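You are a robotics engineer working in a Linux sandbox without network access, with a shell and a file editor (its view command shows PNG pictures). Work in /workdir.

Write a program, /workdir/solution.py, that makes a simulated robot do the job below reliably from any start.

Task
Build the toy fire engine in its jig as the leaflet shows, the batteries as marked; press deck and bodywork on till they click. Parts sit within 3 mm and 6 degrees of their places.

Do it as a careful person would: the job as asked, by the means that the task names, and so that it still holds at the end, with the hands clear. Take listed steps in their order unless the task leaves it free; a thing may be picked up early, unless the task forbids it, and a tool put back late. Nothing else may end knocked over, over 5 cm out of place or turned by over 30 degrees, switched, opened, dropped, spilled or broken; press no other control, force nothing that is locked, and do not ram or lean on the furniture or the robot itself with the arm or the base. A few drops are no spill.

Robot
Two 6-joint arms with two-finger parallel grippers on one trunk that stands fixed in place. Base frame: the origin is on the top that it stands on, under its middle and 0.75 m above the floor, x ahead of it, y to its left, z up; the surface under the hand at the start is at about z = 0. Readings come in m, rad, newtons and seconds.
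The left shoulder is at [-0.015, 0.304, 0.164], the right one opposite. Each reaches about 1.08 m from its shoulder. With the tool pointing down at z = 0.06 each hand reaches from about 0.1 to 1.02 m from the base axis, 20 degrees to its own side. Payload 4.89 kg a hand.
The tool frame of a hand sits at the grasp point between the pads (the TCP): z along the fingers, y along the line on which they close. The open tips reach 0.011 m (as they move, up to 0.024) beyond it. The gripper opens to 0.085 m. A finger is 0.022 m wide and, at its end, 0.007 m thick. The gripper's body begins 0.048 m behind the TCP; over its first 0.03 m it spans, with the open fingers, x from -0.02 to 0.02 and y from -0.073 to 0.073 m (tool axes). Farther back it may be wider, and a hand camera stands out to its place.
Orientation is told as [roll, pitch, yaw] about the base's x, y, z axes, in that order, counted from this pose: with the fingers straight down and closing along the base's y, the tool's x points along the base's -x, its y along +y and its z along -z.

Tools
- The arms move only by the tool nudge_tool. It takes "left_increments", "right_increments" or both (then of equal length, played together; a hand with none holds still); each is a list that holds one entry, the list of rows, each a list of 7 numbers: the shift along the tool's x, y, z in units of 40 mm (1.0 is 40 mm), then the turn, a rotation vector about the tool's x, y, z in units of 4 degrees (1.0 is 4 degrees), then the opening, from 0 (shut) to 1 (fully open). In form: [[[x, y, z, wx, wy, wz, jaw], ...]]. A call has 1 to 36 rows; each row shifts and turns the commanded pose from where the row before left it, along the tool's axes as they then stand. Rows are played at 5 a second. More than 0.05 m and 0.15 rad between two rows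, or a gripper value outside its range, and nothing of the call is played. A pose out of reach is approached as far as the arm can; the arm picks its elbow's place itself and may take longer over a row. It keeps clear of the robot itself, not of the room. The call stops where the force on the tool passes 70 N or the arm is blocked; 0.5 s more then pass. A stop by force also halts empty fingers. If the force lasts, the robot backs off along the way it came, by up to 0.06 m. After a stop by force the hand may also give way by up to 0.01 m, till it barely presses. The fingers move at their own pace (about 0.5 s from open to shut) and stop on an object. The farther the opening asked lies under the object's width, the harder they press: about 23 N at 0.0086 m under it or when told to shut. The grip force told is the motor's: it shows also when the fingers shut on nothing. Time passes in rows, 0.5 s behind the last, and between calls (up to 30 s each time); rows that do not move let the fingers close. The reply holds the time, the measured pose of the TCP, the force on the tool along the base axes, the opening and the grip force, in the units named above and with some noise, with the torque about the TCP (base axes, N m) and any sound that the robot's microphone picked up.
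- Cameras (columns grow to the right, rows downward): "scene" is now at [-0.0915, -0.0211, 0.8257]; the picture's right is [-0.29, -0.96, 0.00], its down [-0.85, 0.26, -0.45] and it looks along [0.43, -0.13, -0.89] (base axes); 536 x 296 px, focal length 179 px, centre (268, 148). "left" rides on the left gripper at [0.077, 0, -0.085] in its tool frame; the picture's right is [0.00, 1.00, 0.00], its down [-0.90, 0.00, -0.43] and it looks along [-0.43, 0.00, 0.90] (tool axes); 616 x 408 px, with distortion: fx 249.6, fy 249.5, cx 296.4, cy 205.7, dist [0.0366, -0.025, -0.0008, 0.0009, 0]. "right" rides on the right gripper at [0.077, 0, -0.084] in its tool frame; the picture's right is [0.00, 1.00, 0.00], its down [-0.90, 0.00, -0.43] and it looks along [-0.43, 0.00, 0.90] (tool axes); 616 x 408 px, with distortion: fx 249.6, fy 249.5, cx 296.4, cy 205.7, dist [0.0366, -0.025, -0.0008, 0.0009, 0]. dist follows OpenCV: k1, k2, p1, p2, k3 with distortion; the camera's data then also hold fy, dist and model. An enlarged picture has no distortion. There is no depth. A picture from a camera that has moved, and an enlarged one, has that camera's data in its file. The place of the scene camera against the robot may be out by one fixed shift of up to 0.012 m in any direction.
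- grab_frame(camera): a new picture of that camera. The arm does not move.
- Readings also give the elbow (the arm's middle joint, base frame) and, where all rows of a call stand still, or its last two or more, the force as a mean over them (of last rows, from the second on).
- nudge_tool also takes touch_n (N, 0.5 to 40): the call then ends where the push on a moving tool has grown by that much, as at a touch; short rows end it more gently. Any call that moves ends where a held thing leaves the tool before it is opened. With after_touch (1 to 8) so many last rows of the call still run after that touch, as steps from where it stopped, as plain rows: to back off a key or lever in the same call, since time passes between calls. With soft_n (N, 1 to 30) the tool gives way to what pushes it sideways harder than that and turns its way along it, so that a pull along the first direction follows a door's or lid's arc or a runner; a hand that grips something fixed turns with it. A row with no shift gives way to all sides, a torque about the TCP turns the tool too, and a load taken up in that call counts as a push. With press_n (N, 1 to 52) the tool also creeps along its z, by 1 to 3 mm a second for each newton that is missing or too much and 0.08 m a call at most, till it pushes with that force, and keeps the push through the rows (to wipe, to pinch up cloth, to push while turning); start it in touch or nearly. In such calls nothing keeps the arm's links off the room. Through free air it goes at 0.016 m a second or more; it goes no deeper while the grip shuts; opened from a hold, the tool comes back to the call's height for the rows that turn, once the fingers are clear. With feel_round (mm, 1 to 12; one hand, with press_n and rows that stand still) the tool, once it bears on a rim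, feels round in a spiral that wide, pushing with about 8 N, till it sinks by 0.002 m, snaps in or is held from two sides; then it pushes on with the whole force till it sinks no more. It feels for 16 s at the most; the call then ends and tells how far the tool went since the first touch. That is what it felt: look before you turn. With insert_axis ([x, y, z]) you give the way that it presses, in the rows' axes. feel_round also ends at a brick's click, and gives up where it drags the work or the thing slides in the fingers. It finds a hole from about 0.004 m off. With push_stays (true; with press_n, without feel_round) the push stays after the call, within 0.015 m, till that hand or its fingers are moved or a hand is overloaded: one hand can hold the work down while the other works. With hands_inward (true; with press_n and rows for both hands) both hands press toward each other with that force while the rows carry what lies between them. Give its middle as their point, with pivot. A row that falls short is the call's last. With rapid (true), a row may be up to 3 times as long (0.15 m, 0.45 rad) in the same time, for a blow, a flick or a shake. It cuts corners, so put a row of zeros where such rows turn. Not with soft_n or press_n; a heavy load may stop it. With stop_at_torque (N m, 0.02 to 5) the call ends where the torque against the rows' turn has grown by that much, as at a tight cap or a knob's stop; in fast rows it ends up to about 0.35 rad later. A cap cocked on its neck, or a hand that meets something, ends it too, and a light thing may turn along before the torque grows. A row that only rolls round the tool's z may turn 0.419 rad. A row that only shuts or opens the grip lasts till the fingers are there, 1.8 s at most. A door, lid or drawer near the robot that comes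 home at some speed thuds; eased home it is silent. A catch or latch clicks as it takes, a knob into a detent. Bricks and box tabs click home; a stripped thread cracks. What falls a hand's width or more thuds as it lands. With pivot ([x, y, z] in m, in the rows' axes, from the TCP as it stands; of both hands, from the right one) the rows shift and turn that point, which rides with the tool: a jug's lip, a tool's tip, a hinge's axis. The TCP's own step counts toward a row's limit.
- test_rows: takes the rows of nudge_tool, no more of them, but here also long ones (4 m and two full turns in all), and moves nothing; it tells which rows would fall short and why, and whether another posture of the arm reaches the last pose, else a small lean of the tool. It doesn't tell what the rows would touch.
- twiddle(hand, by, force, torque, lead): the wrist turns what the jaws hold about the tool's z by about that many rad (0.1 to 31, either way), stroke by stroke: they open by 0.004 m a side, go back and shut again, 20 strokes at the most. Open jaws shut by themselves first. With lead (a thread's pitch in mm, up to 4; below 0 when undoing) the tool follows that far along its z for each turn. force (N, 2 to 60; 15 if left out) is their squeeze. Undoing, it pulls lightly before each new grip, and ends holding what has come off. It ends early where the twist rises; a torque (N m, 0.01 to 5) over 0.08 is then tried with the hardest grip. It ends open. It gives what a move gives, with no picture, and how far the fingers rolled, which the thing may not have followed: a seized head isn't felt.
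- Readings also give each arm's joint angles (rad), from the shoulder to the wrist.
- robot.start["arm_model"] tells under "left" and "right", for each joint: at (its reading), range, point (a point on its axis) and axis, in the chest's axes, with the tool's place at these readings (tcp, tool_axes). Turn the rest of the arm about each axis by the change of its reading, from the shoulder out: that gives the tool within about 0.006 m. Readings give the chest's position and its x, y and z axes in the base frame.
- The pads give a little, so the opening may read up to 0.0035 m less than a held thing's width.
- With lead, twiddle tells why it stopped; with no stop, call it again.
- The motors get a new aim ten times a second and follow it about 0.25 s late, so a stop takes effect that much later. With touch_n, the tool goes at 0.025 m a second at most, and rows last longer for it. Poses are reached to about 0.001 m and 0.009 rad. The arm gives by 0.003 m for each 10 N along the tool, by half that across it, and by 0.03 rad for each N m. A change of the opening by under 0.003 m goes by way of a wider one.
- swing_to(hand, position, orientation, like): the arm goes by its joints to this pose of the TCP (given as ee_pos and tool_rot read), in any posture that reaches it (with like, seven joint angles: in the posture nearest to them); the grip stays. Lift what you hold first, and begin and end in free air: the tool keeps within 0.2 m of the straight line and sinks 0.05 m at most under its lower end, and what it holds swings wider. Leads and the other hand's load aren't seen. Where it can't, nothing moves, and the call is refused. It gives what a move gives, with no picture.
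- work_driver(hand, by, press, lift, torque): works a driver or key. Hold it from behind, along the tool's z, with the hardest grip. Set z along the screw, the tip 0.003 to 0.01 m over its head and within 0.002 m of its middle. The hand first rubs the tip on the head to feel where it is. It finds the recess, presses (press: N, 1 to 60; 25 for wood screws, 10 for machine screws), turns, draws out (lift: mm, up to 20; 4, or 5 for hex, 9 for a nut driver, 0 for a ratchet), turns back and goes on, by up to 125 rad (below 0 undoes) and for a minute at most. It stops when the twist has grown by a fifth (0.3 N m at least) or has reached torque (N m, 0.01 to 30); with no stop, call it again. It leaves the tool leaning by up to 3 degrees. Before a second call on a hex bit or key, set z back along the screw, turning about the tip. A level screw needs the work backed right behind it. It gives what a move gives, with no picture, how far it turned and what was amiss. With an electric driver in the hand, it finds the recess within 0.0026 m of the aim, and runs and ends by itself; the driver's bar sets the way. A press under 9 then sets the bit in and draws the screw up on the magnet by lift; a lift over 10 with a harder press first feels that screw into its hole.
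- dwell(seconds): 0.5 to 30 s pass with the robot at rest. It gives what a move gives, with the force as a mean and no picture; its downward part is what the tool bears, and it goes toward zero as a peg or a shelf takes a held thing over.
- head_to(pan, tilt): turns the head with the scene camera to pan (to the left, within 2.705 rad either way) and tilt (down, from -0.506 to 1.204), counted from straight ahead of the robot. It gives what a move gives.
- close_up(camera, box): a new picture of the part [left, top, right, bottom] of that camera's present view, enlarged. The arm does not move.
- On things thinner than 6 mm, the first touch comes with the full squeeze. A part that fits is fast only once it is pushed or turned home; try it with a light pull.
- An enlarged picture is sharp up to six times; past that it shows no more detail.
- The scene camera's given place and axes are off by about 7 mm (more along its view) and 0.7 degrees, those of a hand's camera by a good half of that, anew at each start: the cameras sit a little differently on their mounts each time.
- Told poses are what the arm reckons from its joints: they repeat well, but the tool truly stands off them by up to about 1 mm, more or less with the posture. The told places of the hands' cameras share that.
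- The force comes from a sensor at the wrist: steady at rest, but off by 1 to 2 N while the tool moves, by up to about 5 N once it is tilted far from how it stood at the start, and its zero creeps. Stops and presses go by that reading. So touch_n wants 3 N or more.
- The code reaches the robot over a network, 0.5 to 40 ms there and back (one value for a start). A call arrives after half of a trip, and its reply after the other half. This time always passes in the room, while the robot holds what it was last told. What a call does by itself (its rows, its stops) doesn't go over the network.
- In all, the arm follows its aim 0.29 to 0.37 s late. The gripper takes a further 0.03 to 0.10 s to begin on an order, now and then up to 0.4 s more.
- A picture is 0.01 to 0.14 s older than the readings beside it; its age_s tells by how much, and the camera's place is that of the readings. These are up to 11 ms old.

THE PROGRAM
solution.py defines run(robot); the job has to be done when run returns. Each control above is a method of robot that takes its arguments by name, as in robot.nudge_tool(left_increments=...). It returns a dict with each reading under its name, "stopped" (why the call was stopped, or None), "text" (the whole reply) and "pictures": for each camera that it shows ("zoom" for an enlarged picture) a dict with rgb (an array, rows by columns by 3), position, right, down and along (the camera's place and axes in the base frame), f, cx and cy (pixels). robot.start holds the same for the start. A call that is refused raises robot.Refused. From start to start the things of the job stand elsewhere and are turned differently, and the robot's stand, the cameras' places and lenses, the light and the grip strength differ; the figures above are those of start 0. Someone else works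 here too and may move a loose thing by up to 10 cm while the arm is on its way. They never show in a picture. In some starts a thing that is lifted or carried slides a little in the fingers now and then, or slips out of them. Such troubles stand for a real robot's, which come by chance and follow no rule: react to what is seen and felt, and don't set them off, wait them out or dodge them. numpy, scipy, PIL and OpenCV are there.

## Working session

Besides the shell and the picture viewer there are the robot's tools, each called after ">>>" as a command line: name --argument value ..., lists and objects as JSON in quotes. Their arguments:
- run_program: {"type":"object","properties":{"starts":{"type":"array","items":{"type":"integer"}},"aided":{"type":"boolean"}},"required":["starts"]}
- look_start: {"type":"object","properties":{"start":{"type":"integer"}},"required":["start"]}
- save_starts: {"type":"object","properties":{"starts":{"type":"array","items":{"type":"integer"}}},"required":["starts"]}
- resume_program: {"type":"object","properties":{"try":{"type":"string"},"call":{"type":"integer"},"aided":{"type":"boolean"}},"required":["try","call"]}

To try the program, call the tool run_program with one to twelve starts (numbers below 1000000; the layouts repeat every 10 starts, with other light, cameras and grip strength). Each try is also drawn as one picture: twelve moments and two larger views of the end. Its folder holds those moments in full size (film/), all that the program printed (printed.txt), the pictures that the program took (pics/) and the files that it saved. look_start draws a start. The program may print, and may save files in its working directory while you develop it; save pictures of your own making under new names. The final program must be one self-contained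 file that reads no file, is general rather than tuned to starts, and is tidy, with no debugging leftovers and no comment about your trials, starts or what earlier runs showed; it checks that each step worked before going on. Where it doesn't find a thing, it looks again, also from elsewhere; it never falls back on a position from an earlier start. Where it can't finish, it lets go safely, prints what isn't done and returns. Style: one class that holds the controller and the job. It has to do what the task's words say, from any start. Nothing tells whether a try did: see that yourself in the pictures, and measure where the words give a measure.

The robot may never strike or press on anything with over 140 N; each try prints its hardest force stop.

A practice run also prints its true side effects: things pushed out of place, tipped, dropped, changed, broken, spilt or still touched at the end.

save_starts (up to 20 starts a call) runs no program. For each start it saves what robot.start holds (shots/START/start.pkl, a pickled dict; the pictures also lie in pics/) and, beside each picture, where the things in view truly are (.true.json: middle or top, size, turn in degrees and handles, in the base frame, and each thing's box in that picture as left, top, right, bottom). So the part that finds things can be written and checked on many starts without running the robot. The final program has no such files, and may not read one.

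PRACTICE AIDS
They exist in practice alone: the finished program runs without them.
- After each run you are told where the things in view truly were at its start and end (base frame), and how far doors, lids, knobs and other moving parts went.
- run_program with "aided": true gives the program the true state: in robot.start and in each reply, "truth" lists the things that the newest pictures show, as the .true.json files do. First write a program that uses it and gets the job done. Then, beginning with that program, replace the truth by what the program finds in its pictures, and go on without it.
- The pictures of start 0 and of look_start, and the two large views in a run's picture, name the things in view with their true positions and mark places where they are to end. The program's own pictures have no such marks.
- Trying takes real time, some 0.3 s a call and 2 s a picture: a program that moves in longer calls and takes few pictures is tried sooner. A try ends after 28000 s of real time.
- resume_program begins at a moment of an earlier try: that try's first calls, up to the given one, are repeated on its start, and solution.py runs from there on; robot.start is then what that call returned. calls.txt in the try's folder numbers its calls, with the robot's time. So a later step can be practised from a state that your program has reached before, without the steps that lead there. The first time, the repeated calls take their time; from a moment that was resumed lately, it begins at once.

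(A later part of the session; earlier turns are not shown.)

View /workdir/runs/047_start245/film.png

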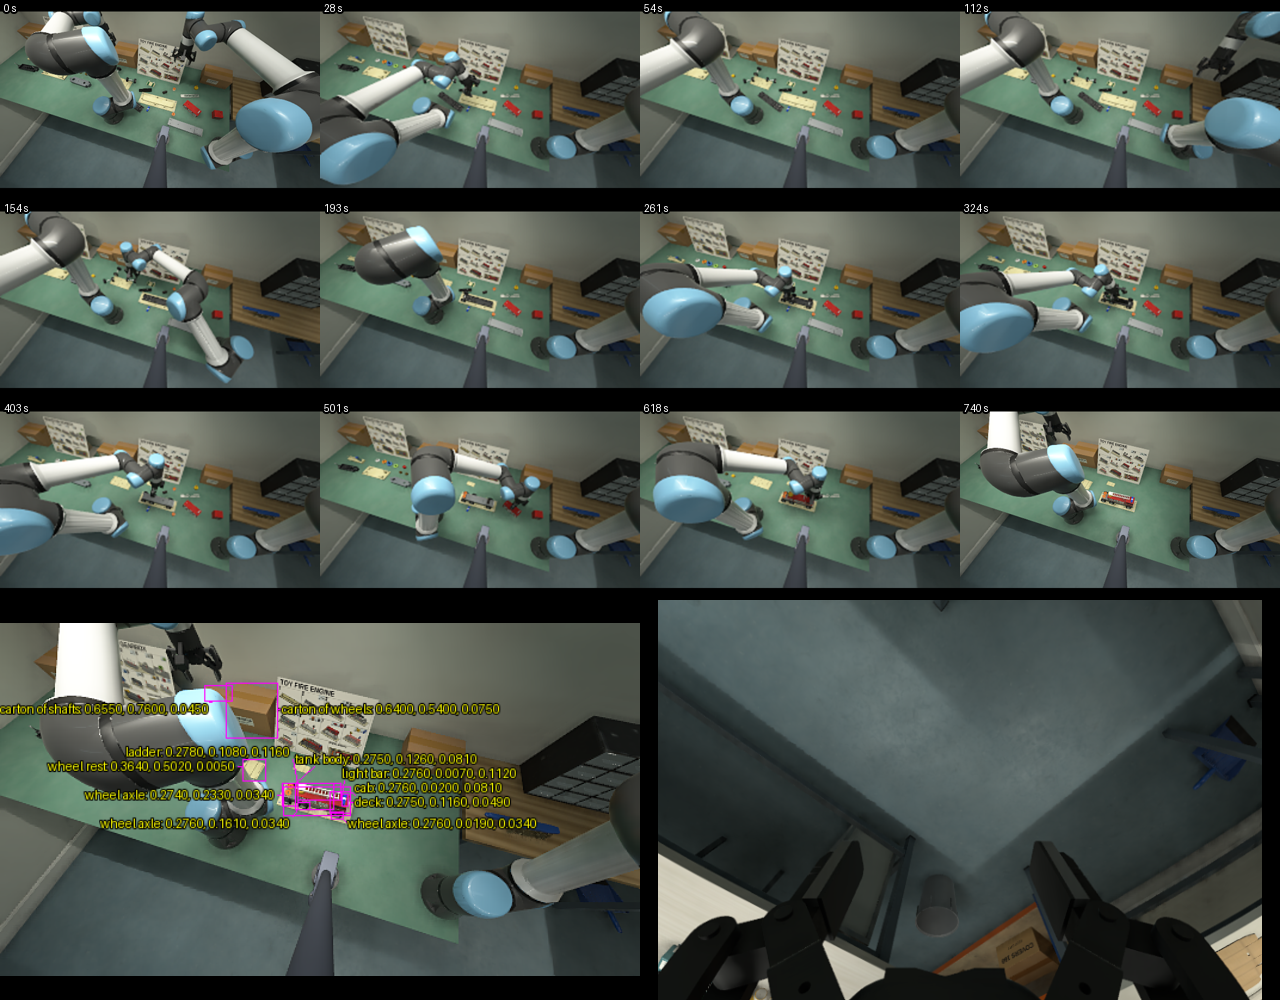

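```bash
cd /workdir; sed -n 1,24p solution.py; sed -n 160,312p solution.py
```

```text
"""Builds the toy fire engine in its jig.

The hand cameras are calibrated on the jig, and the parts are found by their hues and measured by their edges. Each
part is lined up in the hand above its place, lowered by touch and checked; the clicks are counted by ear.
"""
import itertools
from copy import copy
from functools import lru_cache
from types import SimpleNamespace as Record

import cv2
import numpy as np
from numpy.linalg import inv, norm
from scipy.optimize import least_squares
from scipy.spatial import ConvexHull
from scipy.spatial.transform import Rotation

MM = 1e-3
PI = np.pi
QUARTER = np.array([[0, 1], [-1, 0]])


# ---------------------------------------------------------------- poses (4 x 4 matrices)



# ---------------------------------------------------------------- the kit (mm; x is the front, z = 0 the underside)

MAT, CREAM, STEEL, WHITE = (105, 150, 122), (240, 232, 175), (150, 150, 150), (222, 222, 216)
GREY, DARK, CLOTH, BLACK, HOSE = (150, 152, 158), (85, 83, 84), (60, 56, 56), (38, 38, 38), (190, 185, 165)
GLOSS = (38, 38, 39)    # a black that turns white where it mirrors a lamp
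RED, ORANGE, YELLOW, GREEN, BLUE = (195, 38, 38), (225, 115, 45), (230, 195, 45), (28, 125, 82), (35, 70, 200)

AXLES_X, BAY_X, BAY_Y, MARK_X, FLOOR = (-114, -42, 100), -77.5, 14, 15, 4


def chassis_solids():
    solids = [block(-123, 130, -25.1, 25.1, 0, FLOOR), block(-130, -123, -6, 25.1, 0, FLOOR),
              block(-130, -123, -25.1, -18, 0, FLOOR), peg(-122, 14, FLOOR, 29.7, 3), peg(119, 0, FLOOR, 29.7, 3),
              block(-31.7, -28.7, -10, 10, FLOOR, 10, (.3, 1, .3, .3), 1.5),
              block(86.7, 89.7, -10, 10, FLOOR, 10, (1, .3, .3, .3), 1.5)]
    one_side = [block(-130, 130, 25.1, 28, 0, 8.8),
                *[block(x0, x1, y, y + 3, FLOOR, 10, (.3, .3, 1, .3), 1.5)
                  for x0, x1, y in ((-28, -5, 13.7), (32, 48, 13.7), (53, 86, 10.7))],
                block(BAY_X - 25, BAY_X + 25, BAY_Y + 7.6, BAY_Y + 10.5, FLOOR, 8.8, (.3, .3, 1, .3), 1.5),
                block(BAY_X - 25, BAY_X + 25, BAY_Y - 10.6, BAY_Y - 7.7, FLOOR, 8.8, (.3, .3, .3, 1), 1.5),
                block(BAY_X + 25.7, BAY_X + 28.7, BAY_Y - 8, BAY_Y + 8, FLOOR, 15.9, (1, .3, .3, .3), 1.5),
                block(BAY_X - 28.7, BAY_X - 25.7, BAY_Y - 8, BAY_Y + 8, FLOOR, 15.9, (.3, 1, .3, .3), 1.5)]
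    for x in AXLES_X:
        one_side += [block(x - 7, x + 7, 19, 24.4, FLOOR, 10.4),
                     block(x - 7, x - 2.3, 19, 24.4, FLOOR, 21.2, (.5, 2.2, 1.3, 1.3), 2.2),
                     block(x + 2.3, x + 7, 19, 24.4, FLOOR, 21.2, (2.2, .5, 1.3, 1.3), 2.2)]
    return solids + [half for solid in one_side for half in mirrored(solid, y=True)]


def spot(x, y, z, radius):
    """The mouth of a hole in a level face."""
    return lathe(x, y, [(radius, z), (radius, z + .1)])


SHAPES = dict(
    jig=shape(
        (CREAM, [block(-158, 158, -52, 52, 0, 7.3), block(-130.7, 130.7, -24.2, 24.2, 7, 22, 1),
                 block(-130.7, -123.7, -17.2, -6.9, 21, 29, (0, 1.5, 1.5, 1.5), 3),
                 *mirrored(block(130.9, 139, -20, 20, 7, 29, (3, 1, 1.5, 1.5), 3), x=True),
                 *mirrored(block(-18, -6, 28.7, 36.8, 7, 29.3, (1.5, 1.5, 3, 0), 3), y=True),
                 *mirrored(block(62, 74, 28.7, 36.8, 7, 29.3, (1.5, 1.5, 3, 0), 3), y=True)]),
        (STEEL, mirrored(lathe(148.3, 41, [(5.7, 7), (5.7, 8.5)]), True, True))),
    chassis=shape(
        (DARK, chassis_solids()),
        (WHITE, [bar for x in (BAY_X - MARK_X, BAY_X + MARK_X)
                 for bar in mirrored(block(x - 4.7, x + 4.7, BAY_Y - 1.1, BAY_Y + 1.1, FLOOR, FLOOR + .1), y=True)])),
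    axle=shape(
        (BLACK, mirrored(lathe(0, 21.7, [(19.7, 29), (21.7, 31), (21.7, 41), (19.7, 43)], 'y', 32), y=True)),
        (WHITE, [lathe(0, 21.7, [(5.6, -10.2), (5.6, 10.2)], 'y')]),
        (STEEL, [lathe(0, 21.7, [(1.5, -29), (1.5, 29)], 'y', 18),
                 *mirrored(lathe(0, 21.7, [(13.4, 43), (13.4, 43.3)], 'y'), y=True)])),
    battery=shape(
        (GREEN, [lathe(0, 7, [(7, -24.7), (7, 9.9)], 'x')]),
        (WHITE, [lathe(0, 7, [(7, 9.9), (7, 23.7)], 'x')]),
        (STEEL, [lathe(0, 7, [(5.6, -24.9), (5.6, -24.7)], 'x'), lathe(0, 7, [(2.7, 23.7), (2.7, 25)], 'x')])),
    gearbox=shape((GLOSS, [block(-57, 21, -12.8, 12.8, 0, 21.4, 1), block(21, 57, -9.8, 9.8, 0, 21.4, 1)])),
    deck=shape(
        (GREY, [block(-130, 130, -28, 28, 0, 21), block(71.6, 127.2, -25.1, 25.1, 21, 27.3, 1.5),
                peg(-52, 0, 21, 28.5, 3), peg(48.4, 0, 21, 28.5, 3),
                *mirrored(peg(-110.5, 14.5, 21, 35, 2.5), y=True), *mirrored(peg(88.8, 11, 27.3, 32.7, 2.5), y=True)]),
        (WHITE, [block(130, 136, -28, 28, 2, 12, 1)]),
        (BLACK, [spot(-122, 14, 21, 3.2)])),
    reel=shape(
        (ORANGE, [lathe(0, 0, [(13, 0), (13, 2)], sides=32), lathe(0, 0, [(13, 17.6), (13, 19.6)], sides=32)]),
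        (HOSE, [lathe(0, 0, [(12.3, 2), (12.3, 17.6)], sides=32)]),
        (BLACK, [spot(0, 0, 19.6, 3.2), spot(0, 0, -.1, 3.2)])),
    seat=shape((CLOTH, [rounded(-11, 11, -20, 20, 0, 9.4, 1), rounded(-11, 11, -20, 20, 9.4, 15, 2),
                        rounded(-11, -4, -20, 20, 13, 33, 2)])),
    tank=shape(
        (RED, [block(-71, 71, -28, 28, 0, 44, 1), peg(-59, 0, 44, 51, 2.5), peg(-41, 0, 44, 51, 2.5)]),
        (WHITE, [block(54, 60, -13, 13, 44, 58)])),
    cab=shape((RED, [block(-31, 31, -28, 28, 0, 52, 1.5), *mirrored(peg(13, 13, 52, 58.5, 2.5), y=True)])),
    turntable=shape((YELLOW, [lathe(0, 0, [(19, 0), (19, 13), (18, 14)], sides=32), peg(-6, 0, 14, 20.8, 2.75),
                              peg(9, 0, 14, 20.8, 2.75), rounded(-18, -14.5, -9, 9, 12, 24.2, 1)]),
                    (BLACK, mirrored(spot(9, 0, -.1, 3), x=True))),
    lightbar=shape(
        (BLUE, [rounded(-7, 7, -22, 22, 0, 8.2, 1), rounded(-7, 7, -22, 22, 8.2, 15, 2.5)]),
        (WHITE, [block(-7.2, 7.2, -4, 4, 8.2, 15.3)])),
    ladder=shape(
        (WHITE, [block(-82, -51, -13, 13, 0, 12), *mirrored(block(-51, 82, 9.9, 13, 0, 12), y=True),
                 *[block(x - 1.5, x + 1.5, -9.9, 9.9, 0, 3.5) for x in range(-40, 78, 13)]]),
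        (DARK, [spot(-74, 0, 12, 3), spot(-59, 0, 12, 3)])))


# ---------------------------------------------------------------- the leaflet

def step(name, on, x, y, z, entry, click=False):
    """A part's place on the one that carries it; entry is how far above that place it first meets a guide."""
    return Record(name=name, kind=name.split()[-1], on=on, seat=flat(x * MM, y * MM, z * MM), entry=entry * MM,
                  click=click)


STEPS = [step('chassis', 'jig', 0, 0, 22, 7.3),
         *[step(name + ' axle', 'chassis', x, 0, -9.8, 10.8) for name, x in zip(('rear', 'middle', 'front'), AXLES_X)],
         step('left battery', 'chassis', BAY_X, BAY_Y, FLOOR, 11.9),
         step('right battery', 'chassis', BAY_X, -BAY_Y, FLOOR, 11.9),
         step('gearbox', 'chassis', 29, 0, FLOOR, 6),
         step('deck', 'chassis', 0, 0, 9, 21, click=True),
         step('left reel', 'deck', -110.5, 14.5, 21, 14), step('right reel', 'deck', -110.5, -14.5, 21, 14),
         step('seat', 'deck', 88.8, 0, 27.3, 5.4),
         step('tank', 'deck', -7, 0, 21, 7.5, click=True), step('cab', 'deck', 99, 0, 21, 39.3, click=True),
         step('turntable', 'tank', -50, 0, 44, 7, click=True), step('lightbar', 'cab', 13, 0, 52, 6.5, click=True),
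         step('ladder', 'turntable', 68, 0, 14, 7, click=True)]

# Where each kind of part is pressed, to click it home or to feel how it sits, and the opening that takes the
# fingers past what it carries (mm).
TOPS = dict(chassis=[(-12, 0, FLOOR, 0), (68, 0, FLOOR, 0)], axle=[(0, 36, 43.4, 0), (0, -36, 43.4, 0)],
            battery=[(-10, 0, 14, 0), (10, 0, 14, 0)], gearbox=[(-40, 0, 21.4, 0), (40, 0, 21.4, 0)],
            deck=[(0, 0, 21, 0)], reel=[(0, 0, 19.6, 0)], seat=[(-7.5, 0, 33, 0)],
            tank=[(0, 0, 44, 38)], cab=[(-10, 0, 52, 38)], turntable=[(1, 0, 14, 31)], lightbar=[(0, 0, 15.3, 0)],
            ladder=[(-66, 0, 12, 0)])
REELS_TOP = (-110.5, 0, 40.6, 22)       # where the deck is pressed once it is covered

# (turn that leaves a part as it is, cost of gripping it so)
ALIKE = dict(
    axle=[(flat(yaw=flip) @ flat(z=.0217) @ pose(turn=(0, spin, 0)) @ flat(z=-.0217), 6 * spin ** 2 + abs(spin))
          for flip in (0, PI) for spin in np.radians([0, 15, -15, 30, -30])],
    reel=[(flat(yaw=k * PI / 6), 0) for k in range(12)], lightbar=[(flat(), 0), (flat(yaw=PI), 0)])

# The ways up in which a part may come to lie: upright, on its back, on its sides and on its ends.
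WAYS_UP = [pose(turn=PI / 2 * np.array(quarters))
           for quarters in ((0, 0, 0), (2, 0, 0), (1, 0, 0), (-1, 0, 0), (0, 1, 0), (0, -1, 0))]


def is_long(kind):
    return np.ptp(SHAPES[kind].corners[:, 0]) > .1


def tidied(kind, place):
    """The pose with a rolling part's top turned up, and with a part that lies flat on the mat set exactly so."""
    body = SHAPES[kind]
    middle = pose(middle_of(body, flat()))
    if kind in ('axle', 'battery'):
        axis = np.eye(3)[int(kind == 'axle')]
        up = place[2, :3]
        place = place @ middle @ pose(turn=axis * np.arctan2(np.cross((0, 0, 1), up) @ axis, up[2])) @ inv(middle)
    if kind == 'reel' and place[2, 2] < 0:
        place = place @ middle @ WAYS_UP[1] @ inv(middle)
    up = max(WAYS_UP, key=lambda way: way[2, :3] @ place[2, :3])[2, :3]
    level = place @ middle @ pose(turn=np.cross(up, place[2, :3])) @ inv(middle)
    level = shifted(level, (0, 0, -moved(level, body.corners)[:, 2].min()))
    return level if misplaced(body, place, level) < 2.5 * MM else place


def misplaced(body, a, b):
    """How far the corners of a thing at one pose lie from those at another, at the most."""
    return norm(moved(a, body.corners) - moved(b, body.corners), axis=1).max()


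# ---------------------------------------------------------------- fitting shapes to pictures
```

```bash
cd /workdir; sed -n 1160,1360p solution.py
```

```text
    return path


def loose_part(kind, place, sure=False):
    """A part that is not yet put on. sure: its front is told from its back; barred lists the (hand, tool pose)
    with which it could not be taken."""
    return Record(kind=kind, pose=place, sure=sure, barred=[])


def fallen_over(part):
    return part.pose[2, 2] < .8


def take_of(plan):
    """The tool's pose at which a plan grips its part."""
    return plan.part.pose @ plan.alike @ plan.hold


def sway_of(kind):
    """How far a long part may tip in the fingers (rad)."""
    return .2 * is_long(kind)


def sags_of(kind):
    """How far a part may come to hang below where it is meant to, by sliding and tipping in the fingers: at the
    worst, and where there is no room to allow for that."""
    tipped = sway_of(kind) * np.ptp(SHAPES[kind].corners[:, 0]) / 2
    return sorted({14 * MM + share * tipped for share in (1.5, .7, .25)}, reverse=True)


def load_of(plan):
    """The outline of a plan's part in the frame of the tool that holds it."""
    return moved(inv(plan.hold), SHAPES[plan.part.kind].outline)


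# ---------------------------------------------------------------- the controller and the job

class FireEngineBuilder:
    """Finds the jig and the parts with the hand cameras and puts the parts on in the leaflet's order."""

    def __init__(self, robot):
        self.robot, self.now = robot, robot.start
        self.lens = robot.start.get('pictures')
        self.aim = {hand: self.tool(hand) for hand in SIDE}     # the pose asked for
        self.jaw = {hand: JAW for hand in SIDE}                 # the opening asked for (mm)
        self.snaps = self.pops = 0                              # joints heard to click home, and to come apart
        self.clicked = set()                                    # the parts that have clicked under a push
        self.mount = {}                                         # each calibrated camera's error on its mount
        self.active = None                                      # the hand that is not parked
        self.jig = None
        self.jig_for = {}                                       # its pose as each arm has lately reckoned it
        self.built = {'jig': Record(kind='jig', pose=flat())}   # poses in the jig's frame
        self.loose = []                                         # parts on the bench, poses in the base frame
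        self.fixed = shape((GREY, [block(530, 800, -1500, 1500, 0, 270)]))      # all else on the bench
        self.vacant = np.zeros(BENCH_CELLS, bool)               # the cells seen to be free of that
        self.bumps = []                                         # what the fingers met on their way to this part
        self.plus_forward = {}                                  # how the battery bays are marked
        self.step = STEPS[0]

    # ------------------------------------------------------------ moving

    def call(self, name, **arguments):
        reply = getattr(self.robot, name)(**arguments)
        if 'left_ee_pos' in reply:
            self.now = reply
        heard = ' '.join(told for told in reply['text'].splitlines() if told.startswith('heard'))
        self.snaps += heard.count('snap')
        self.pops += heard.count('pop')
        return reply

    def tool(self, hand):
        roll, pitch, yaw = self.now[hand + '_tool_rot']
        return flat(*self.now[hand + '_ee_pos'], yaw) @ pose(turn=(0, pitch, 0)) @ pose(turn=(roll, 0, 0)) @ DOWN

    def width(self, hand):
        return self.now[hand + '_grip_width'] / MM

    def rows(self, hand, path):
        steps = [inv(a) @ b for a, b in zip([self.aim[hand], *path], path)]
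        return [[*map(float, (*s[:3, 3] / .04, *turn_of(s) / np.radians(4))), self.jaw[hand] / JAW] for s in steps]

    def play(self, hand, path, still=0, **options):
        """Runs a path and then rests for so many rows; tells why it stopped short, or None."""
        rows, stopped = self.rows(hand, path + path[-1:] * still), None
        for first in range(0, len(rows), 36):
            stopped = stopped or self.call('nudge_tool', **{hand + '_increments': [rows[first:first + 36]]},
                                           **options)['stopped']
        astray = norm((self.tool(hand) - path[-1])[:3, 3]) > (2 if still else 8) * MM
        self.aim[hand] = between(path[-1], self.tool(hand), 1 if stopped or astray else .35 * bool(still))
        return stopped

    def move(self, hand, goal, step=.03, **options):
        return self.play(hand, line(self.aim[hand], goal, step), **options)

    def set_jaw(self, hand, width):
        self.jaw[hand] = float(np.clip(width, 0, JAW))
        self.play(hand, [self.aim[hand]])

    def reaches(self, hand, path):
        """Asks the robot whether the arm can follow the path."""
        every = len(path) // 34 + 1
        try:
            reply = self.call('test_rows', **{hand + '_increments': [self.rows(hand, path[::-every][::-1])]})
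        except self.robot.Refused:
            return True
        return not any('fall short' in key for key in reply)

    def travel(self, hand, goal, opening=JAW, still=2):
        """Takes the empty hand to a pose in free air, the other one parked; tells whether it got there. Where it
        meets something, it returns the way it came."""
        self.take_turn(hand)
        start = self.aim[hand]
        path = route(hand, start, goal, self.room(hand), max(opening, self.width(hand)))
        if path is None or not self.reaches(hand, path):
            return False
        self.jaw[hand] = min(opening, JAW)
        stopped = self.play(hand, path, still)
        if stopped:
            back = [start, *path][np.argmin([norm(tool - self.aim[hand]) for tool in path])::-1]
            self.play(hand, line(self.aim[hand], back[0]) + back)
        return not stopped

    def take_turn(self, hand):
        """Gets the other hand out of the way."""
        idle = other(hand)
        start, goal = self.aim[idle], self.parking(idle)
        if norm(start[:3, 3] - goal[:3, 3]) > .02:
            room = self.bench() + arm_scene(hand, self.tool(hand), JAW, UPPER_ARM_ROOM)
            high = raised(start, max(goal[2, 3] - start[2, 3], 0))
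            self.play(idle, route(idle, start, goal, room, JAW) or line(start, high) + swing(idle, high, goal, .33))
        self.active = hand

    def parking(self, hand):
        """Behind the bench, unless this step leaves the engine in the way of the shoulder as it turns."""
        if self.jig is None:
            return aside(hand, 1.2)
        engine = self.assembly() + [(SHAPES[self.step.kind], self.seat_of(self.step))]
        free = limbs_clear(hand, [aside(hand, bearing) for bearing in np.arange(.3, 2.4, .1)], engine)
        return aside(hand, 2.4 if free else .35)

    def hands_for(self, point):
        """The hands, the one that suits this spot first."""
        return sorted(SIDE, key=lambda hand: abs(base_of(hand)[1] - point[1]) - .5 * (hand == self.active))

    # ------------------------------------------------------------ what stands where

    def assembly(self, jig=None):
        jig = self.jig if jig is None else jig
        return [] if jig is None else [(SHAPES[part.kind], jig @ part.pose) for part in self.built.values()]

    def things(self, without=None):
        return self.assembly() + [(SHAPES[part.kind], part.pose) for part in self.loose if part is not without]

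    def bench(self, without=None):
        return [*self.things(without), *self.bumps, *[(body, flat()) for body in (self.fixed, WALL, MAST)],
                *[(FOOT_ROOM, pose(base_of(hand))) for hand in SIDE]]

    def room(self, hand, without=None):
        """All that this hand has to keep clear of."""
        return self.bench(without) + arm_scene(other(hand), self.parking(other(hand)), JAW, UPPER_ARM_ROOM)

    def zone(self):
        """The cells of the bench that belong to this job."""
        near = True if self.jig is None else np.abs(BENCH[..., 1] - self.jig[1, 3]) < .62
        return (BENCH[..., 0] < .64) & near

    def lying(self, kind):
        return [part for part in self.loose if part.kind == kind]

    def missing(self, kind):
        """How many parts of a kind are neither put on nor known to lie somewhere."""
        return sum(step.kind == kind and step.name not in self.built for step in STEPS) - len(self.lying(kind))

    def forget(self, part):
        self.loose = [rest for rest in self.loose if rest is not part]

    def seat_of(self, step, jig=None):
        turn = PI * (step.kind == 'battery' and not self.plus_forward.get(step.name))
        return (self.jig if jig is None else jig) @ self.built[step.on].pose @ step.seat @ flat(yaw=turn)

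    def at_turn(self, step):
        """A copy of the builder that sees the bench as it will be when this step comes."""
        later, index = copy(self), STEPS.index(step)
        later.built, later.step = dict(self.built), step
        for earlier in STEPS[:index]:
            later.built.setdefault(earlier.name, Record(kind=earlier.kind, pose=later.seat_of(earlier, flat())))
        later.loose = [part for part in self.loose if any(part.kind == rest.kind for rest in STEPS[index:])]
        return later

    # ------------------------------------------------------------ looking

    def frame(self, hand):
        """A whole picture of the hand's camera, sorted by hues."""
        picture = self.call('grab_frame', camera=hand)['pictures'][hand]
        robot = [link for arm in SIDE for link in arm_scene(arm, self.tool(arm), self.width(arm))] + [(MAST, flat())]
        return sorted_by_hues(as_view(picture, self.mount.get(hand, flat()), robot))

    def close_up(self, hand, points, border=25 * MM):
        """An enlarged picture of these points and what is round them."""
        whole = self.lens[hand]
        size, mount = np.array(whole['rgb'].shape[1::-1]), self.mount.get(hand, flat())
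```

```bash
cd /workdir; sed -n 1500,1976p solution.py
```

```text
    def find_again(self, part):
        """Looks for a part round where it was last, and then all over the bench."""
        self.forget(part)
        x, y, _ = middle_of(SHAPES[part.kind], part.pose)
        views = [view for dx, dy in ((0, -.1), (-.09, 0), (0, .1)) for view in self.overlook(x + dx, y + dy, .38)]
        if (views and self.search_for(part.kind, views, [part.pose])
                or self.search_for(part.kind, views + self.sweep(.33, 0))):
            if norm((self.loose[-1].pose - part.pose)[:3, 3]) < 3 * MM:
                self.loose[-1].barred = part.barred
            else:
                self.bumps = []

    # ------------------------------------------------------------ planning

    def takes(self, part, choice):
        """Those of these grips with which an arm reaches the part as it lies."""
        top, found = moved(part.pose, SHAPES[part.kind].corners)[:, 2].max(), []
        for hand, (alike, cost), grip in itertools.product(SIDE, ALIKE.get(part.kind, [(flat(), 0)]), choice):
            take = part.pose @ alike @ grip.hold
            if (take[2, 2] > -.32 or abs(take[2, 1]) > .75 or not above_mat(take, grip.width)
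                    or any(hand == used and norm(take - tool) < .1 for used, tool in part.barred)):
                continue
            rise = max(.07, top + .025) - moved(take, gripper(round(grip.width)).corners)[:, 2].min()
            if arm_allows(hand, [take, backed(take, rise)]):
                cost += (grip.cost + 1.5 * (hand != self.active) + 1.5 * (hand not in self.mount)
                         + 2 * (1 + take[2, 2]) + 8 * take[2, 1] ** 2)
                found += [Record(part=part, hand=hand, alike=alike, hold=grip.hold, width=grip.width, rise=rise,
                                 opening=grip.width + spare, cost=cost + extra, room=None, lie=flat())
                          for spare, extra in ((16, 0), (7, .6))]
        return found

    def plan(self, takes, goal, entry):
        """The best of these grips for taking the part to the goal, or None."""
        choice, best, dead_ends = [], None, []
        for plan in takes:
            put = goal @ plan.lie @ plan.hold
            tools = np.array([take_of(plan), put, raised(put, entry + .03)])
            if plan.room != 0 and arm_allows(plan.hand, tools):
                arm = posture(plan.hand, tools)
                choice.append((plan.cost + .15 * abs(arm.roll[0] - arm.roll[1]) + .1 * np.abs(arm.roll[:2]).sum()
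                               + 10 * max(arm.span.max() - .72, 0) + 20 * max(.19 - arm.span.min(), 0)
                               + 4 * (1 + put[2, 2]) ** 2, plan))
        for cost, plan in sorted(choice, key=lambda entry: entry[0]):
            if best and cost >= best.cost:
                break
            if (plan.hand, id(plan.hold), id(plan.alike)) in dead_ends:
                continue
            plan.room = self.pick_room(plan) if plan.room is None else plan.room
            cost += (6 * MM - plan.room) / (3 * MM)
            if plan.room and not (best and cost >= best.cost):
                whole = Record(**dict(vars(plan), cost=cost, goal=goal @ plan.lie, entry=entry))
                path = self.fits_goal(whole) and self.carry_path(whole, take_of(plan))
                if path:
                    whole.cost += max(WELL_CLEAR - shoulder_gap(plan.hand, path, load_of(plan)), 0) / (3 * MM)
                    best = best if best and best.cost <= whole.cost else whole
                else:
                    dead_ends.append((plan.hand, id(plan.hold), id(plan.alike)))
        return best

    def pick_room(self, plan):
        """The least room that the hand has while it comes down on the part and shuts; 0 where it is too little."""
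        take, room = take_of(plan), self.room(plan.hand, plan.part)
        tools = [take, backed(take, plan.rise)]
        if (not all(arm_allows(plan.hand, tools, width) for width in (plan.opening, plan.width))
                or not limbs_clear(plan.hand, tools, room)
                or shaft_gap(take, plan.opening, .03, [(SHAPES[plan.part.kind], plan.part.pose)]) < 2 * MM):
            return 0
        least = min(shaft_gap(take, plan.opening, plan.rise, room), shaft_gap(take, plan.width, .03, room))
        return least if least > 1.2 * MM else 0

    def fits_goal(self, plan):
        """Whether the hand has room to bring the part down to its goal and to let go."""
        put, room, opening = plan.goal @ plan.hold, self.room(plan.hand, plan.part), plan.width + RELEASE
        return (arm_allows(plan.hand, [put], opening) and limbs_clear(plan.hand, [put], room)
                and shaft_gap(raised(put, SHORT), opening, plan.entry + .03, room) > .4 * MM)

    def carry_path(self, plan, start):
        """The way of the held part from this pose of the tool to above its goal, or None."""
        among = self.room(plan.hand, plan.part), plan.width, load_of(plan)
        out = way_out(plan.hand, start, *among)
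        for sag in sags_of(plan.part.kind):
            path = route(plan.hand, out[-1], raised(plan.goal @ plan.hold, plan.entry + sag), *among, sag)
            if path:
                return out[1:] + path
        return None

    def direct_plan(self, part):
        """The best way of the part to its place in the present step, or None."""
        choice = [grip for grip in GRIPS[part.kind] if grip.lean <= 30 and not fallen_over(part)]
        return self.plan(self.takes(part, choice), self.seat_of(self.step), self.step.entry)

    def free_spots(self, part):
        """Poses on bare mat with room all round for the part, those that suit the arm nearest to the jig first."""
        free = self.vacant & self.zone() & (np.abs(BENCH[..., 0] - .28) < .22) & ~footprint(self.bench(part))
        room = cv2.distanceTransform(free.astype(np.uint8), cv2.DIST_L2, 3) * CELL
        base, grid = min(map(base_of, SIDE), key=lambda base: norm(base - self.jig[:3, 3])), BENCH[::8, ::8]
        grid, spots = grid[free[::8, ::8]], []
        for yaw in np.arange(12) * PI / 6:
            outline = moved(flat(yaw=yaw), SHAPES[part.kind].outline[::3])[:, :2]
            least = at_cells(room, grid[:, None] + outline).min(1)
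            spots += [(4 * max(abs(norm(xy - base[:2]) - .38) - .07, 0) + norm(xy - part.pose[:2, 3])
                       + .05 * abs(wrap(yaw - yaw_of(part.pose))) + 20 * max(.03 - margin, 0), flat(*xy, 0, yaw))
                      for xy, margin in zip(grid, least) if margin > .012]
        return [spot for _, spot in sorted(spots, key=lambda entry: entry[0])]

    def relay_plan(self, part, step):
        """A way to set the part down on a spot from which it can go straight to its place in that step, or None.
        One that has fallen over is set down upright, or else so that it tips back toward that."""
        kind, later, tried = part.kind, self.at_turn(step), []
        takes = self.takes(part, PINCHES[kind] + ([] if fallen_over(part) else GRIPS[kind] + SPARE_GRIPS[kind]))
        for plan in takes:
            plan.lie = least_tilt(SHAPES[kind], plan.hold, plan.width)
            plan.cost += np.inf if plan.lie is None else 12 * norm(turn_of(plan.lie))
        takes = sorted((plan for plan in takes if plan.lie is not None), key=lambda plan: plan.cost)
        takes = list(itertools.islice(filter(self.pick_room, takes), 80))
        later.forget(part)
        for spot in self.free_spots(part) if takes else ():
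            if len(tried) < 40 and all(norm((spot - old)[:2, 3]) > .07 or norm(spot - old) > 1.2 for old in tried):
                tried.append(spot)
                plan = later.direct_plan(loose_part(kind, spot)) and self.plan(takes, spot, 0)
                if plan:
                    return plan
        return None

    # ------------------------------------------------------------ handling

    def look_at(self, hand, part):
        """Measures a loose part and its near neighbours closely; gives one of them that has gone, or None."""
        view = self.close_up(hand, moved(part.pose, SHAPES[part.kind].corners))
        place, quality = recognise_moved(view, part.kind, part.pose, self.things(part), not part.sure)
        if quality < .3:
            return part
        part.pose, part.sure = place, True
        for near in self.loose:
            if near is not part and share_in_sight(view, SHAPES[near.kind], near.pose) > .6:
                place, quality = recognise(view, near.kind, near.pose, self.things(near), 4 * MM, False)
                near.pose = place if quality > .45 else near.pose
                if quality < .25 and not near.sure:
                    return near
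        return None

    def holds(self, plan):
        return abs(self.width(plan.hand) - plan.width) < 4.5 and self.now[plan.hand + '_grasp_force'] > 5

    def let_go(self, plan, height):
        self.set_jaw(plan.hand, plan.width + RELEASE)
        self.move(plan.hand, backed(self.aim[plan.hand], height), still=1)

    def grasp(self, plan):
        """Comes down on the part from above it and shuts the fingers; tells whether they hold it."""
        hand, take = plan.hand, take_of(plan)
        top = moved(plan.part.pose, SHAPES[plan.part.kind].corners)[:, 2].max()
        tips = moved(take, gripper(round(plan.opening)).corners)[:, 2].min()
        near = backed(take, plan.rise - .01)
        above = line(self.aim[hand], near) + line(near, backed(take, top + .01 - tips))
        if not self.reaches(hand, above + [take]):
            return False
        if self.play(hand, above) or self.move(hand, take, touch_n=4, still=1):
            self.bumps.append((under_tips(plan.opening), self.tool(hand)))
        else:
            if plan.part.kind != 'axle':        # a brush of the pads would set it rolling
                self.set_jaw(hand, plan.width + 3)
            self.set_jaw(hand, plan.width - 10)
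            if self.holds(plan):
                off, stays_turned = inv(take) @ self.tool(hand), plan.part.kind == 'turntable'
                plan.hold = plan.hold @ pose(off[:3, 3] * (1, 0, 1), turn_of(off) * (0, 1, stays_turned))
                self.bumps = []
                return True
            self.set_jaw(hand, plan.opening)
        self.move(hand, near)
        return False

    def pick(self, plan):
        """Takes hold of the plan's part; False where that failed or has to be planned anew."""
        hand, part, expected = plan.hand, plan.part, take_of(plan)
        if not (self.calibrate(hand) and self.travel(hand, backed(expected, plan.rise), plan.opening)):
            part.barred.append((hand, expected))
            return False
        gone = self.look_at(hand, part)
        as_planned = not gone and norm(turn_of(inv(expected) @ take_of(plan))) < .3 and self.pick_room(plan)
        if as_planned and self.grasp(plan):
            return True
        if gone is None or gone is part:
            part.barred.append((hand, take_of(plan) if as_planned else expected))
        if gone or len(part.barred) % 3 == 0:
            self.find_again(gone or part)
        return False

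    def lost(self, plan):
        """Tells whether the part has left the fingers, and then finds it again."""
        if self.holds(plan):
            return False
        plan.part.pose = self.tool(plan.hand) @ inv(plan.hold)
        self.move(plan.hand, raised(self.aim[plan.hand], .04))
        self.find_again(plan.part)
        return True

    def carry(self, plan):
        """Takes the held part to above its goal; tells whether it is still in the hand there."""
        path = self.carry_path(plan, self.aim[plan.hand])
        if not (path and self.reaches(plan.hand, path + [plan.goal @ plan.hold])):
            plan.part.barred.append((plan.hand, take_of(plan)))
            self.let_go(plan, plan.rise)
            return False
        stopped = self.play(plan.hand, path, still=2)
        if self.lost(plan):
            return False
        if stopped:
            self.put_back(plan)
        return not stopped

    def set_down(self, plan, place):
        """Lowers the held part, which is above this pose, till it stands, and lets it go; False if it fell first."""
        self.move(plan.hand, raised(place @ plan.hold, -6 * MM), touch_n=4, step=.002)
        if self.lost(plan):
            return False
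        self.let_go(plan, plan.rise)
        plan.part.pose = place
        return True

    def put_back(self, plan):
        """Returns the held part to where it was taken and measures it afresh, to be gripped otherwise."""
        hand, place = plan.hand, plan.part.pose @ plan.alike
        place = shifted(place, off_feet(moved(place, SHAPES[plan.part.kind].outline)))
        plan.part.barred.append((hand, take_of(plan)))
        start, goal = self.aim[hand], raised(place @ plan.hold, sags_of(plan.part.kind)[0])
        a, b = raised(start, .04), raised(goal, .1)
        self.play(hand, self.carry_path(Record(**dict(vars(plan), goal=place, entry=0)), start)
                  or line(start, a) + swing(hand, a, b, .3) + line(b, goal))
        if not self.lost(plan) and self.set_down(plan, place):
            self.find_again(plan.part)

    def engine_in(self, view, others):
        """The jig's pose as this view shows it, and in what it leaves open as the hand's last views did."""
        lately = self.jig_for.get(view.hand, self.jig)
        jig, quality = fit([view], joined(self.assembly(flat())), lately, (1.5 * MM, 1.5 * MM, .3 * MM, 0, 0, .005),
                           others)
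        if quality < .25:
            return lately
        self.jig_for[view.hand] = flat(*(lately + .35 * (jig - lately))[:2, 3], 0, yaw_of(self.jig))
        return jig

    def line_up(self, plan):
        """Measures the held part and the engine in one picture, and allows for it where the part has shifted or
        slid in the fingers; gives the tool's pose at which the part sits, or None where the picture is unclear."""
        body, tool, others = SHAPES[plan.part.kind], self.tool(plan.hand), self.assembly()
        disc = plan.part.kind == 'turntable'            # it may creep round and upward between the pads
        run = 16 * MM * (plan.part.kind == 'axle')      # it may roll a little as they shut
        held, sway, roll = tool @ inv(plan.hold), sway_of(plan.part.kind), .35 * disc
        pads = inv(held) @ flat(*moved(tool, (0, 0, (fingertip(plan.width) - PAD) * MM)), yaw_of(tool))
        view = self.close_up(plan.hand, np.concatenate([moved(place, body.corners) for place in (held, plan.goal)]))
        level, quality = fit([view], body, held, (1.5 * MM, .3 * MM, 0, 0, .01, 0), others, pads)
        starts = [search(view, body, held @ pads @ pose(turn=(0, pitch, 0)) @ inv(pads),
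                         (run, 0, 12 * MM, 0, sway / 3, roll), others, pads) for pitch in {-.7 * sway, 0, .7 * sway}]
        spread = (.3 * MM + run / 8, .3 * MM, 4 * MM, .005, sway / 8, .005 + roll / 8)
        slid, better = ranked([fit([view], body, start, spread, others, pads) for start in starts], [view], body,
                              others)[0]
        sunk = (middle_of(body, held) - middle_of(body, slid))[2]
        if better > max(quality + .03, .3) and misplaced(body, held, slid) > 2 * MM and (sunk > -MM or disc):
            held = raised(slid, min(sunk, 0))
        elif quality > .25:
            held = held if disc else between(held, level, np.clip(norm((level - held)[:3, 3]) / MM - .8, 0, 1))
        else:
            return None
        plan.hold = inv(held) @ tool
        return self.seat_of(self.step, self.engine_in(view, [(body, held)])) @ plan.hold

    def push(self, hand, step, aim):
        """Pushes the step's part down to this pose of the tool, harder each time, till it clicks or, where it has
        no catch, is there; gives how far above that pose the tool ends. A part with a catch is crept up on, and
        spared hard pushes once it has clicked, since those undo the joint beneath it."""
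        before = self.snaps
        self.move(hand, raised(aim, 6 * MM), touch_n=5, step=.002)
        for force in (3, 5, 7, 11, 17, 26) if step.click else (5, 10):
            self.move(hand, raised(aim, -(2 + force / 2) * MM), touch_n=force, step=.0005 if step.click else .002)
            proud = self.tool(hand)[2, 3] - aim[2, 3]
            if self.snaps > before:
                self.clicked.add(step.name)
                break
            if (force >= 7 and (step.name in self.clicked or abs(proud) > 3 * MM)) if step.click else proud < 2 * MM:
                break
        return proud

    def ease_on(self, hand, step, aim):
        """Like push, but ends short of the click: clicking in the grip, the ladder would tug the turntable off."""
        for force in (3, 6):
            self.move(hand, raised(aim, 2 * MM), touch_n=force, step=.001, still=1)
        return self.tool(hand)[2, 3] - aim[2, 3] - MM

    def set_in(self, plan):
        """Lowers the held part into its place, lined up anew for each attempt; tells whether it went all the way."""
        hand, step, before, above = plan.hand, self.step, self.snaps, self.aim[plan.hand]
        lower = self.ease_on if step.kind == 'ladder' else self.push
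        enough = max(2.5 * MM, step.entry / 3 * (not step.click))
        for shift in ((0, 0), (0, 0), (1.3, 0), (-1.3, 0), (0, 1.3), (0, -1.3), (2.6, 0), (-2.6, 0)):
            put = self.line_up(plan)
            if put is None or not self.holds(plan):
                break
            aim = shifted(put, self.jig[:3, :2] @ shift * MM)
            self.move(hand, raised(aim, step.entry + 3 * MM), still=1, touch_n=6)
            if lower(hand, step, aim) < enough or self.snaps > before or not self.holds(plan):
                return True
            self.move(hand, raised(aim, step.entry + 5 * MM), touch_n=12)
            self.move(hand, above, still=2)
        return False

    def not_fast(self):
        """How many of the joints that should have clicked by now have not, or have come apart again."""
        return sum(step.click for step in STEPS[:STEPS.index(self.step) + 1]) - self.snaps + self.pops

    def press(self, step, seat, top):
        """Presses with the fingertips on one top of a part; tells whether that is down at its full depth."""
        x, y, z, opening = top
        spots = [(grip.cost + .3 * norm(seat @ grip.hold - self.aim[hand]) + 2 * (hand != self.active), hand,
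                  seat @ grip.hold) for grip in grips(opening, z, (x,), (y,), (0, 90), 30) for hand in SIDE]
        for _, hand, spot in sorted(spots, key=lambda entry: entry[0]):
            if (arm_allows(hand, [spot], opening) and limbs_clear(hand, [spot], self.room(hand))
                    and shaft_gap(raised(spot, 3 * MM), opening, .04, self.room(hand)) > MM
                    and self.travel(hand, backed(spot, .05), opening)):
                spot = self.jig_for.get(hand, self.jig) @ inv(self.jig) @ spot
                self.move(hand, backed(spot, 15 * MM), touch_n=5)
                proud = self.push(hand, step, spot)
                self.move(hand, backed(spot, .05), still=1)
                return -3 * MM < proud < 1.5 * MM
        return False

    def check(self, part):
        """Measures from two sides how the step's part sits; gives its pose in the jig, or None where it seems amiss."""
        body, seat = SHAPES[part.kind], part.pose
        views = self.look_round(moved(seat, body.corners), 2)
        for view in views:
            view.camera = self.jig @ inv(self.engine_in(view, [(body, seat)])) @ view.camera
        spin = 0 if part.kind == 'axle' else .05
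        found = [fit(views, body, start, (3 * MM, 3 * MM, 3 * MM, .05, spin, .05), self.assembly(),
                     pose(middle_of(body, flat()))) for start in (seat, *rungs_off(part.kind, seat))]
        place, quality = ranked(found, views, body, self.assembly())[0]
        if quality < .27 or misplaced(body, seat, place) > 3.5 * MM:
            return None
        error = inv(seat) @ place
        return inv(self.jig) @ seat @ flat(*.7 * error[:2, 3], 0, .7 * yaw_of(error))

    def read_marks(self):
        """Reads which end of each battery bay bears the plus; tells whether that was clear."""
        chassis = self.jig @ self.built['chassis'].pose
        bays = moved(chassis, block(BAY_X - 28, BAY_X + 28, -26, 26, 0, 16) * MM)
        for hand, slant, turn in itertools.product(self.hands_for(bays[0]), (0, .25, -.25, .5), (0, 1.5, -1.5)):
            toward = np.arctan2(*(bays.mean(0) - base_of(hand))[1::-1])
            if not self.take_stand(hand, viewpoint(bays.mean(0), .2, yaw_of(self.aim[hand]) + turn, slant, toward)):
                continue
            view = self.close_up(hand, bays, 15 * MM)
            place, _ = fit([view], SHAPES['chassis'], chassis, (2 * MM, 2 * MM, MM, 0, 0, .01), self.assembly()[:1])

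            def upright_bar(x, y):
                """How bright it is where a plus has its second bar."""
                pixels = project(view, moved(place, np.array([[(x, y - 3, FLOOR), (x, y + 3, FLOOR)]]) * MM))
                return sampled(view.tone, pixels)[..., 0].mean()

            lead = {name: upright_bar(BAY_X + MARK_X, y) - upright_bar(BAY_X - MARK_X, y)
                    for name, y in (('left battery', BAY_Y), ('right battery', -BAY_Y))}
            if min(map(abs, lead.values())) > .2:
                self.plus_forward = {name: value > 0 for name, value in lead.items()}
                return True
        return False

    # ------------------------------------------------------------ the job

    def relay(self, part):
        """Moves a part to a spot from which it can be put on; tells whether there was a way to try."""
        step = next(step for step in STEPS if step.kind == part.kind and step.name not in self.built)
        plan = self.relay_plan(part, step)
        if plan and self.pick(plan) and self.carry(plan):
            part.barred = []
            if self.set_down(plan, plan.goal) and plan.lie[2, 2] < .999:
                self.find_again(part)
        return plan is not None

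    def make_room(self, part):
        """Moves well away a loose part that hems this one in; tells whether there was one to try."""
        outline = moved(part.pose, SHAPES[part.kind].outline)
        near = [(gap(outline, [(SHAPES[rest.kind], rest.pose)], .05), rest) for rest in self.loose if rest is not part]
        taken = footprint([(SHAPES[part.kind], part.pose)])
        self.vacant = self.vacant & (cv2.distanceTransform(np.uint8(~taken), cv2.DIST_L2, 3) * CELL > .07)
        return any(self.relay(rest) for apart, rest in sorted(near, key=lambda entry: entry[0]) if apart < .05)

    def prepare(self):
        """Lays out anew, while the jig is empty, the parts that could not go straight to their places."""
        for step in {step.kind: step for step in STEPS[::-1]}.values():
            for _ in range(4):
                later = self.at_turn(step)
                if not any(self.relay(part) for part in self.lying(step.kind) if not later.direct_plan(part)):
                    break

    def fit_in(self, plan):
        """Takes a part to its place and leaves it there; tells whether it got so far."""
        if not (self.pick(plan) and self.carry(plan)):
            return False
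        done = self.set_in(plan)
        if done:
            self.let_go(plan, plan.entry + .035)
        elif not self.lost(plan):
            self.put_back(plan)
        return done

    def finish(self, part):
        """Makes sure that a part left at its place sits there and, where it should, has clicked home."""
        step = self.step
        part.pose = self.seat_of(step)
        place = self.check(part)
        seen = place is not None and (step.name in self.clicked or not step.click)
        heard = step.click and self.not_fast() <= 0
        if not (seen or heard or all(self.press(step, part.pose, top) for top in TOPS[step.kind])):
            self.find_again(part)
            return False
        self.forget(part)
        self.built[step.name] = Record(kind=step.kind, pose=self.seat_of(step, flat()) if place is None else place)
        self.secure()
        return True

    def put_on(self, step):
        """Does one step of the leaflet; tells whether it worked."""
        self.step, surveys = step, 0
        if step.kind == 'battery' and not self.plus_forward and not self.read_marks():
            return False
        for _ in range(14):
            fallen_in = [part for part in self.lying(step.kind) for alike, _ in ALIKE.get(step.kind, [(flat(), 0)])
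                         if misplaced(SHAPES[step.kind], part.pose @ alike, self.seat_of(step)) < 4 * MM]
            if fallen_in and self.finish(fallen_in[0]):
                return True
            parts = self.lying(step.kind)
            plan = min(filter(None, map(self.direct_plan, parts)), key=lambda plan: plan.cost, default=None)
            if plan:
                if self.fit_in(plan) and self.finish(plan.part):
                    return True
            elif not (any(map(self.relay, parts)) or any(map(self.make_room, parts))):
                surveys += 1
                if surveys > 2:
                    break
                self.survey()
        return False

    def secure(self):
        """While a joint is not fast, presses on each part with a catch in turn: only a push on the part itself
        clicks it home."""
        for step in [step for step in STEPS[::-1] if step.click and step.name in self.built] * 2:
            top = REELS_TOP if step.kind == 'deck' and 'tank' in self.built else TOPS[step.kind][0]
            if self.not_fast() > 0:
                self.press(step, self.jig @ self.built[step.name].pose, top)

    def withdraw(self):
        """Sets down what the hand at work may still hold, and takes it up and away from the engine."""
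        hand = self.active
        if hand and self.width(hand) > 3 and self.now[hand + '_grasp_force'] > 5:
            self.move(hand, raised(self.aim[hand], -self.aim[hand][2, 3]), step=.005, touch_n=4)
            self.set_jaw(hand, self.width(hand) + RELEASE)
            self.move(hand, backed(self.aim[hand], .08))
        if hand and not self.travel(hand, aside(hand, .35)):
            self.move(hand, raised(self.aim[hand], .1), touch_n=10)

    def build(self):
        try:
            if self.find_jig():
                self.survey()
                self.prepare()
                all(map(self.put_on, STEPS))
        except self.robot.Refused as refusal:
            print('The robot refused:', refusal)
        self.withdraw()
        left = [step.name for step in STEPS if step.name not in self.built]
        if left:
            print('Not put on:', ', '.join(left))
        else:
            print('Not all parts have clicked home.' if self.not_fast() > 0 else 'The fire engine is built.')


def run(robot):
    FireEngineBuilder(robot).build()
```

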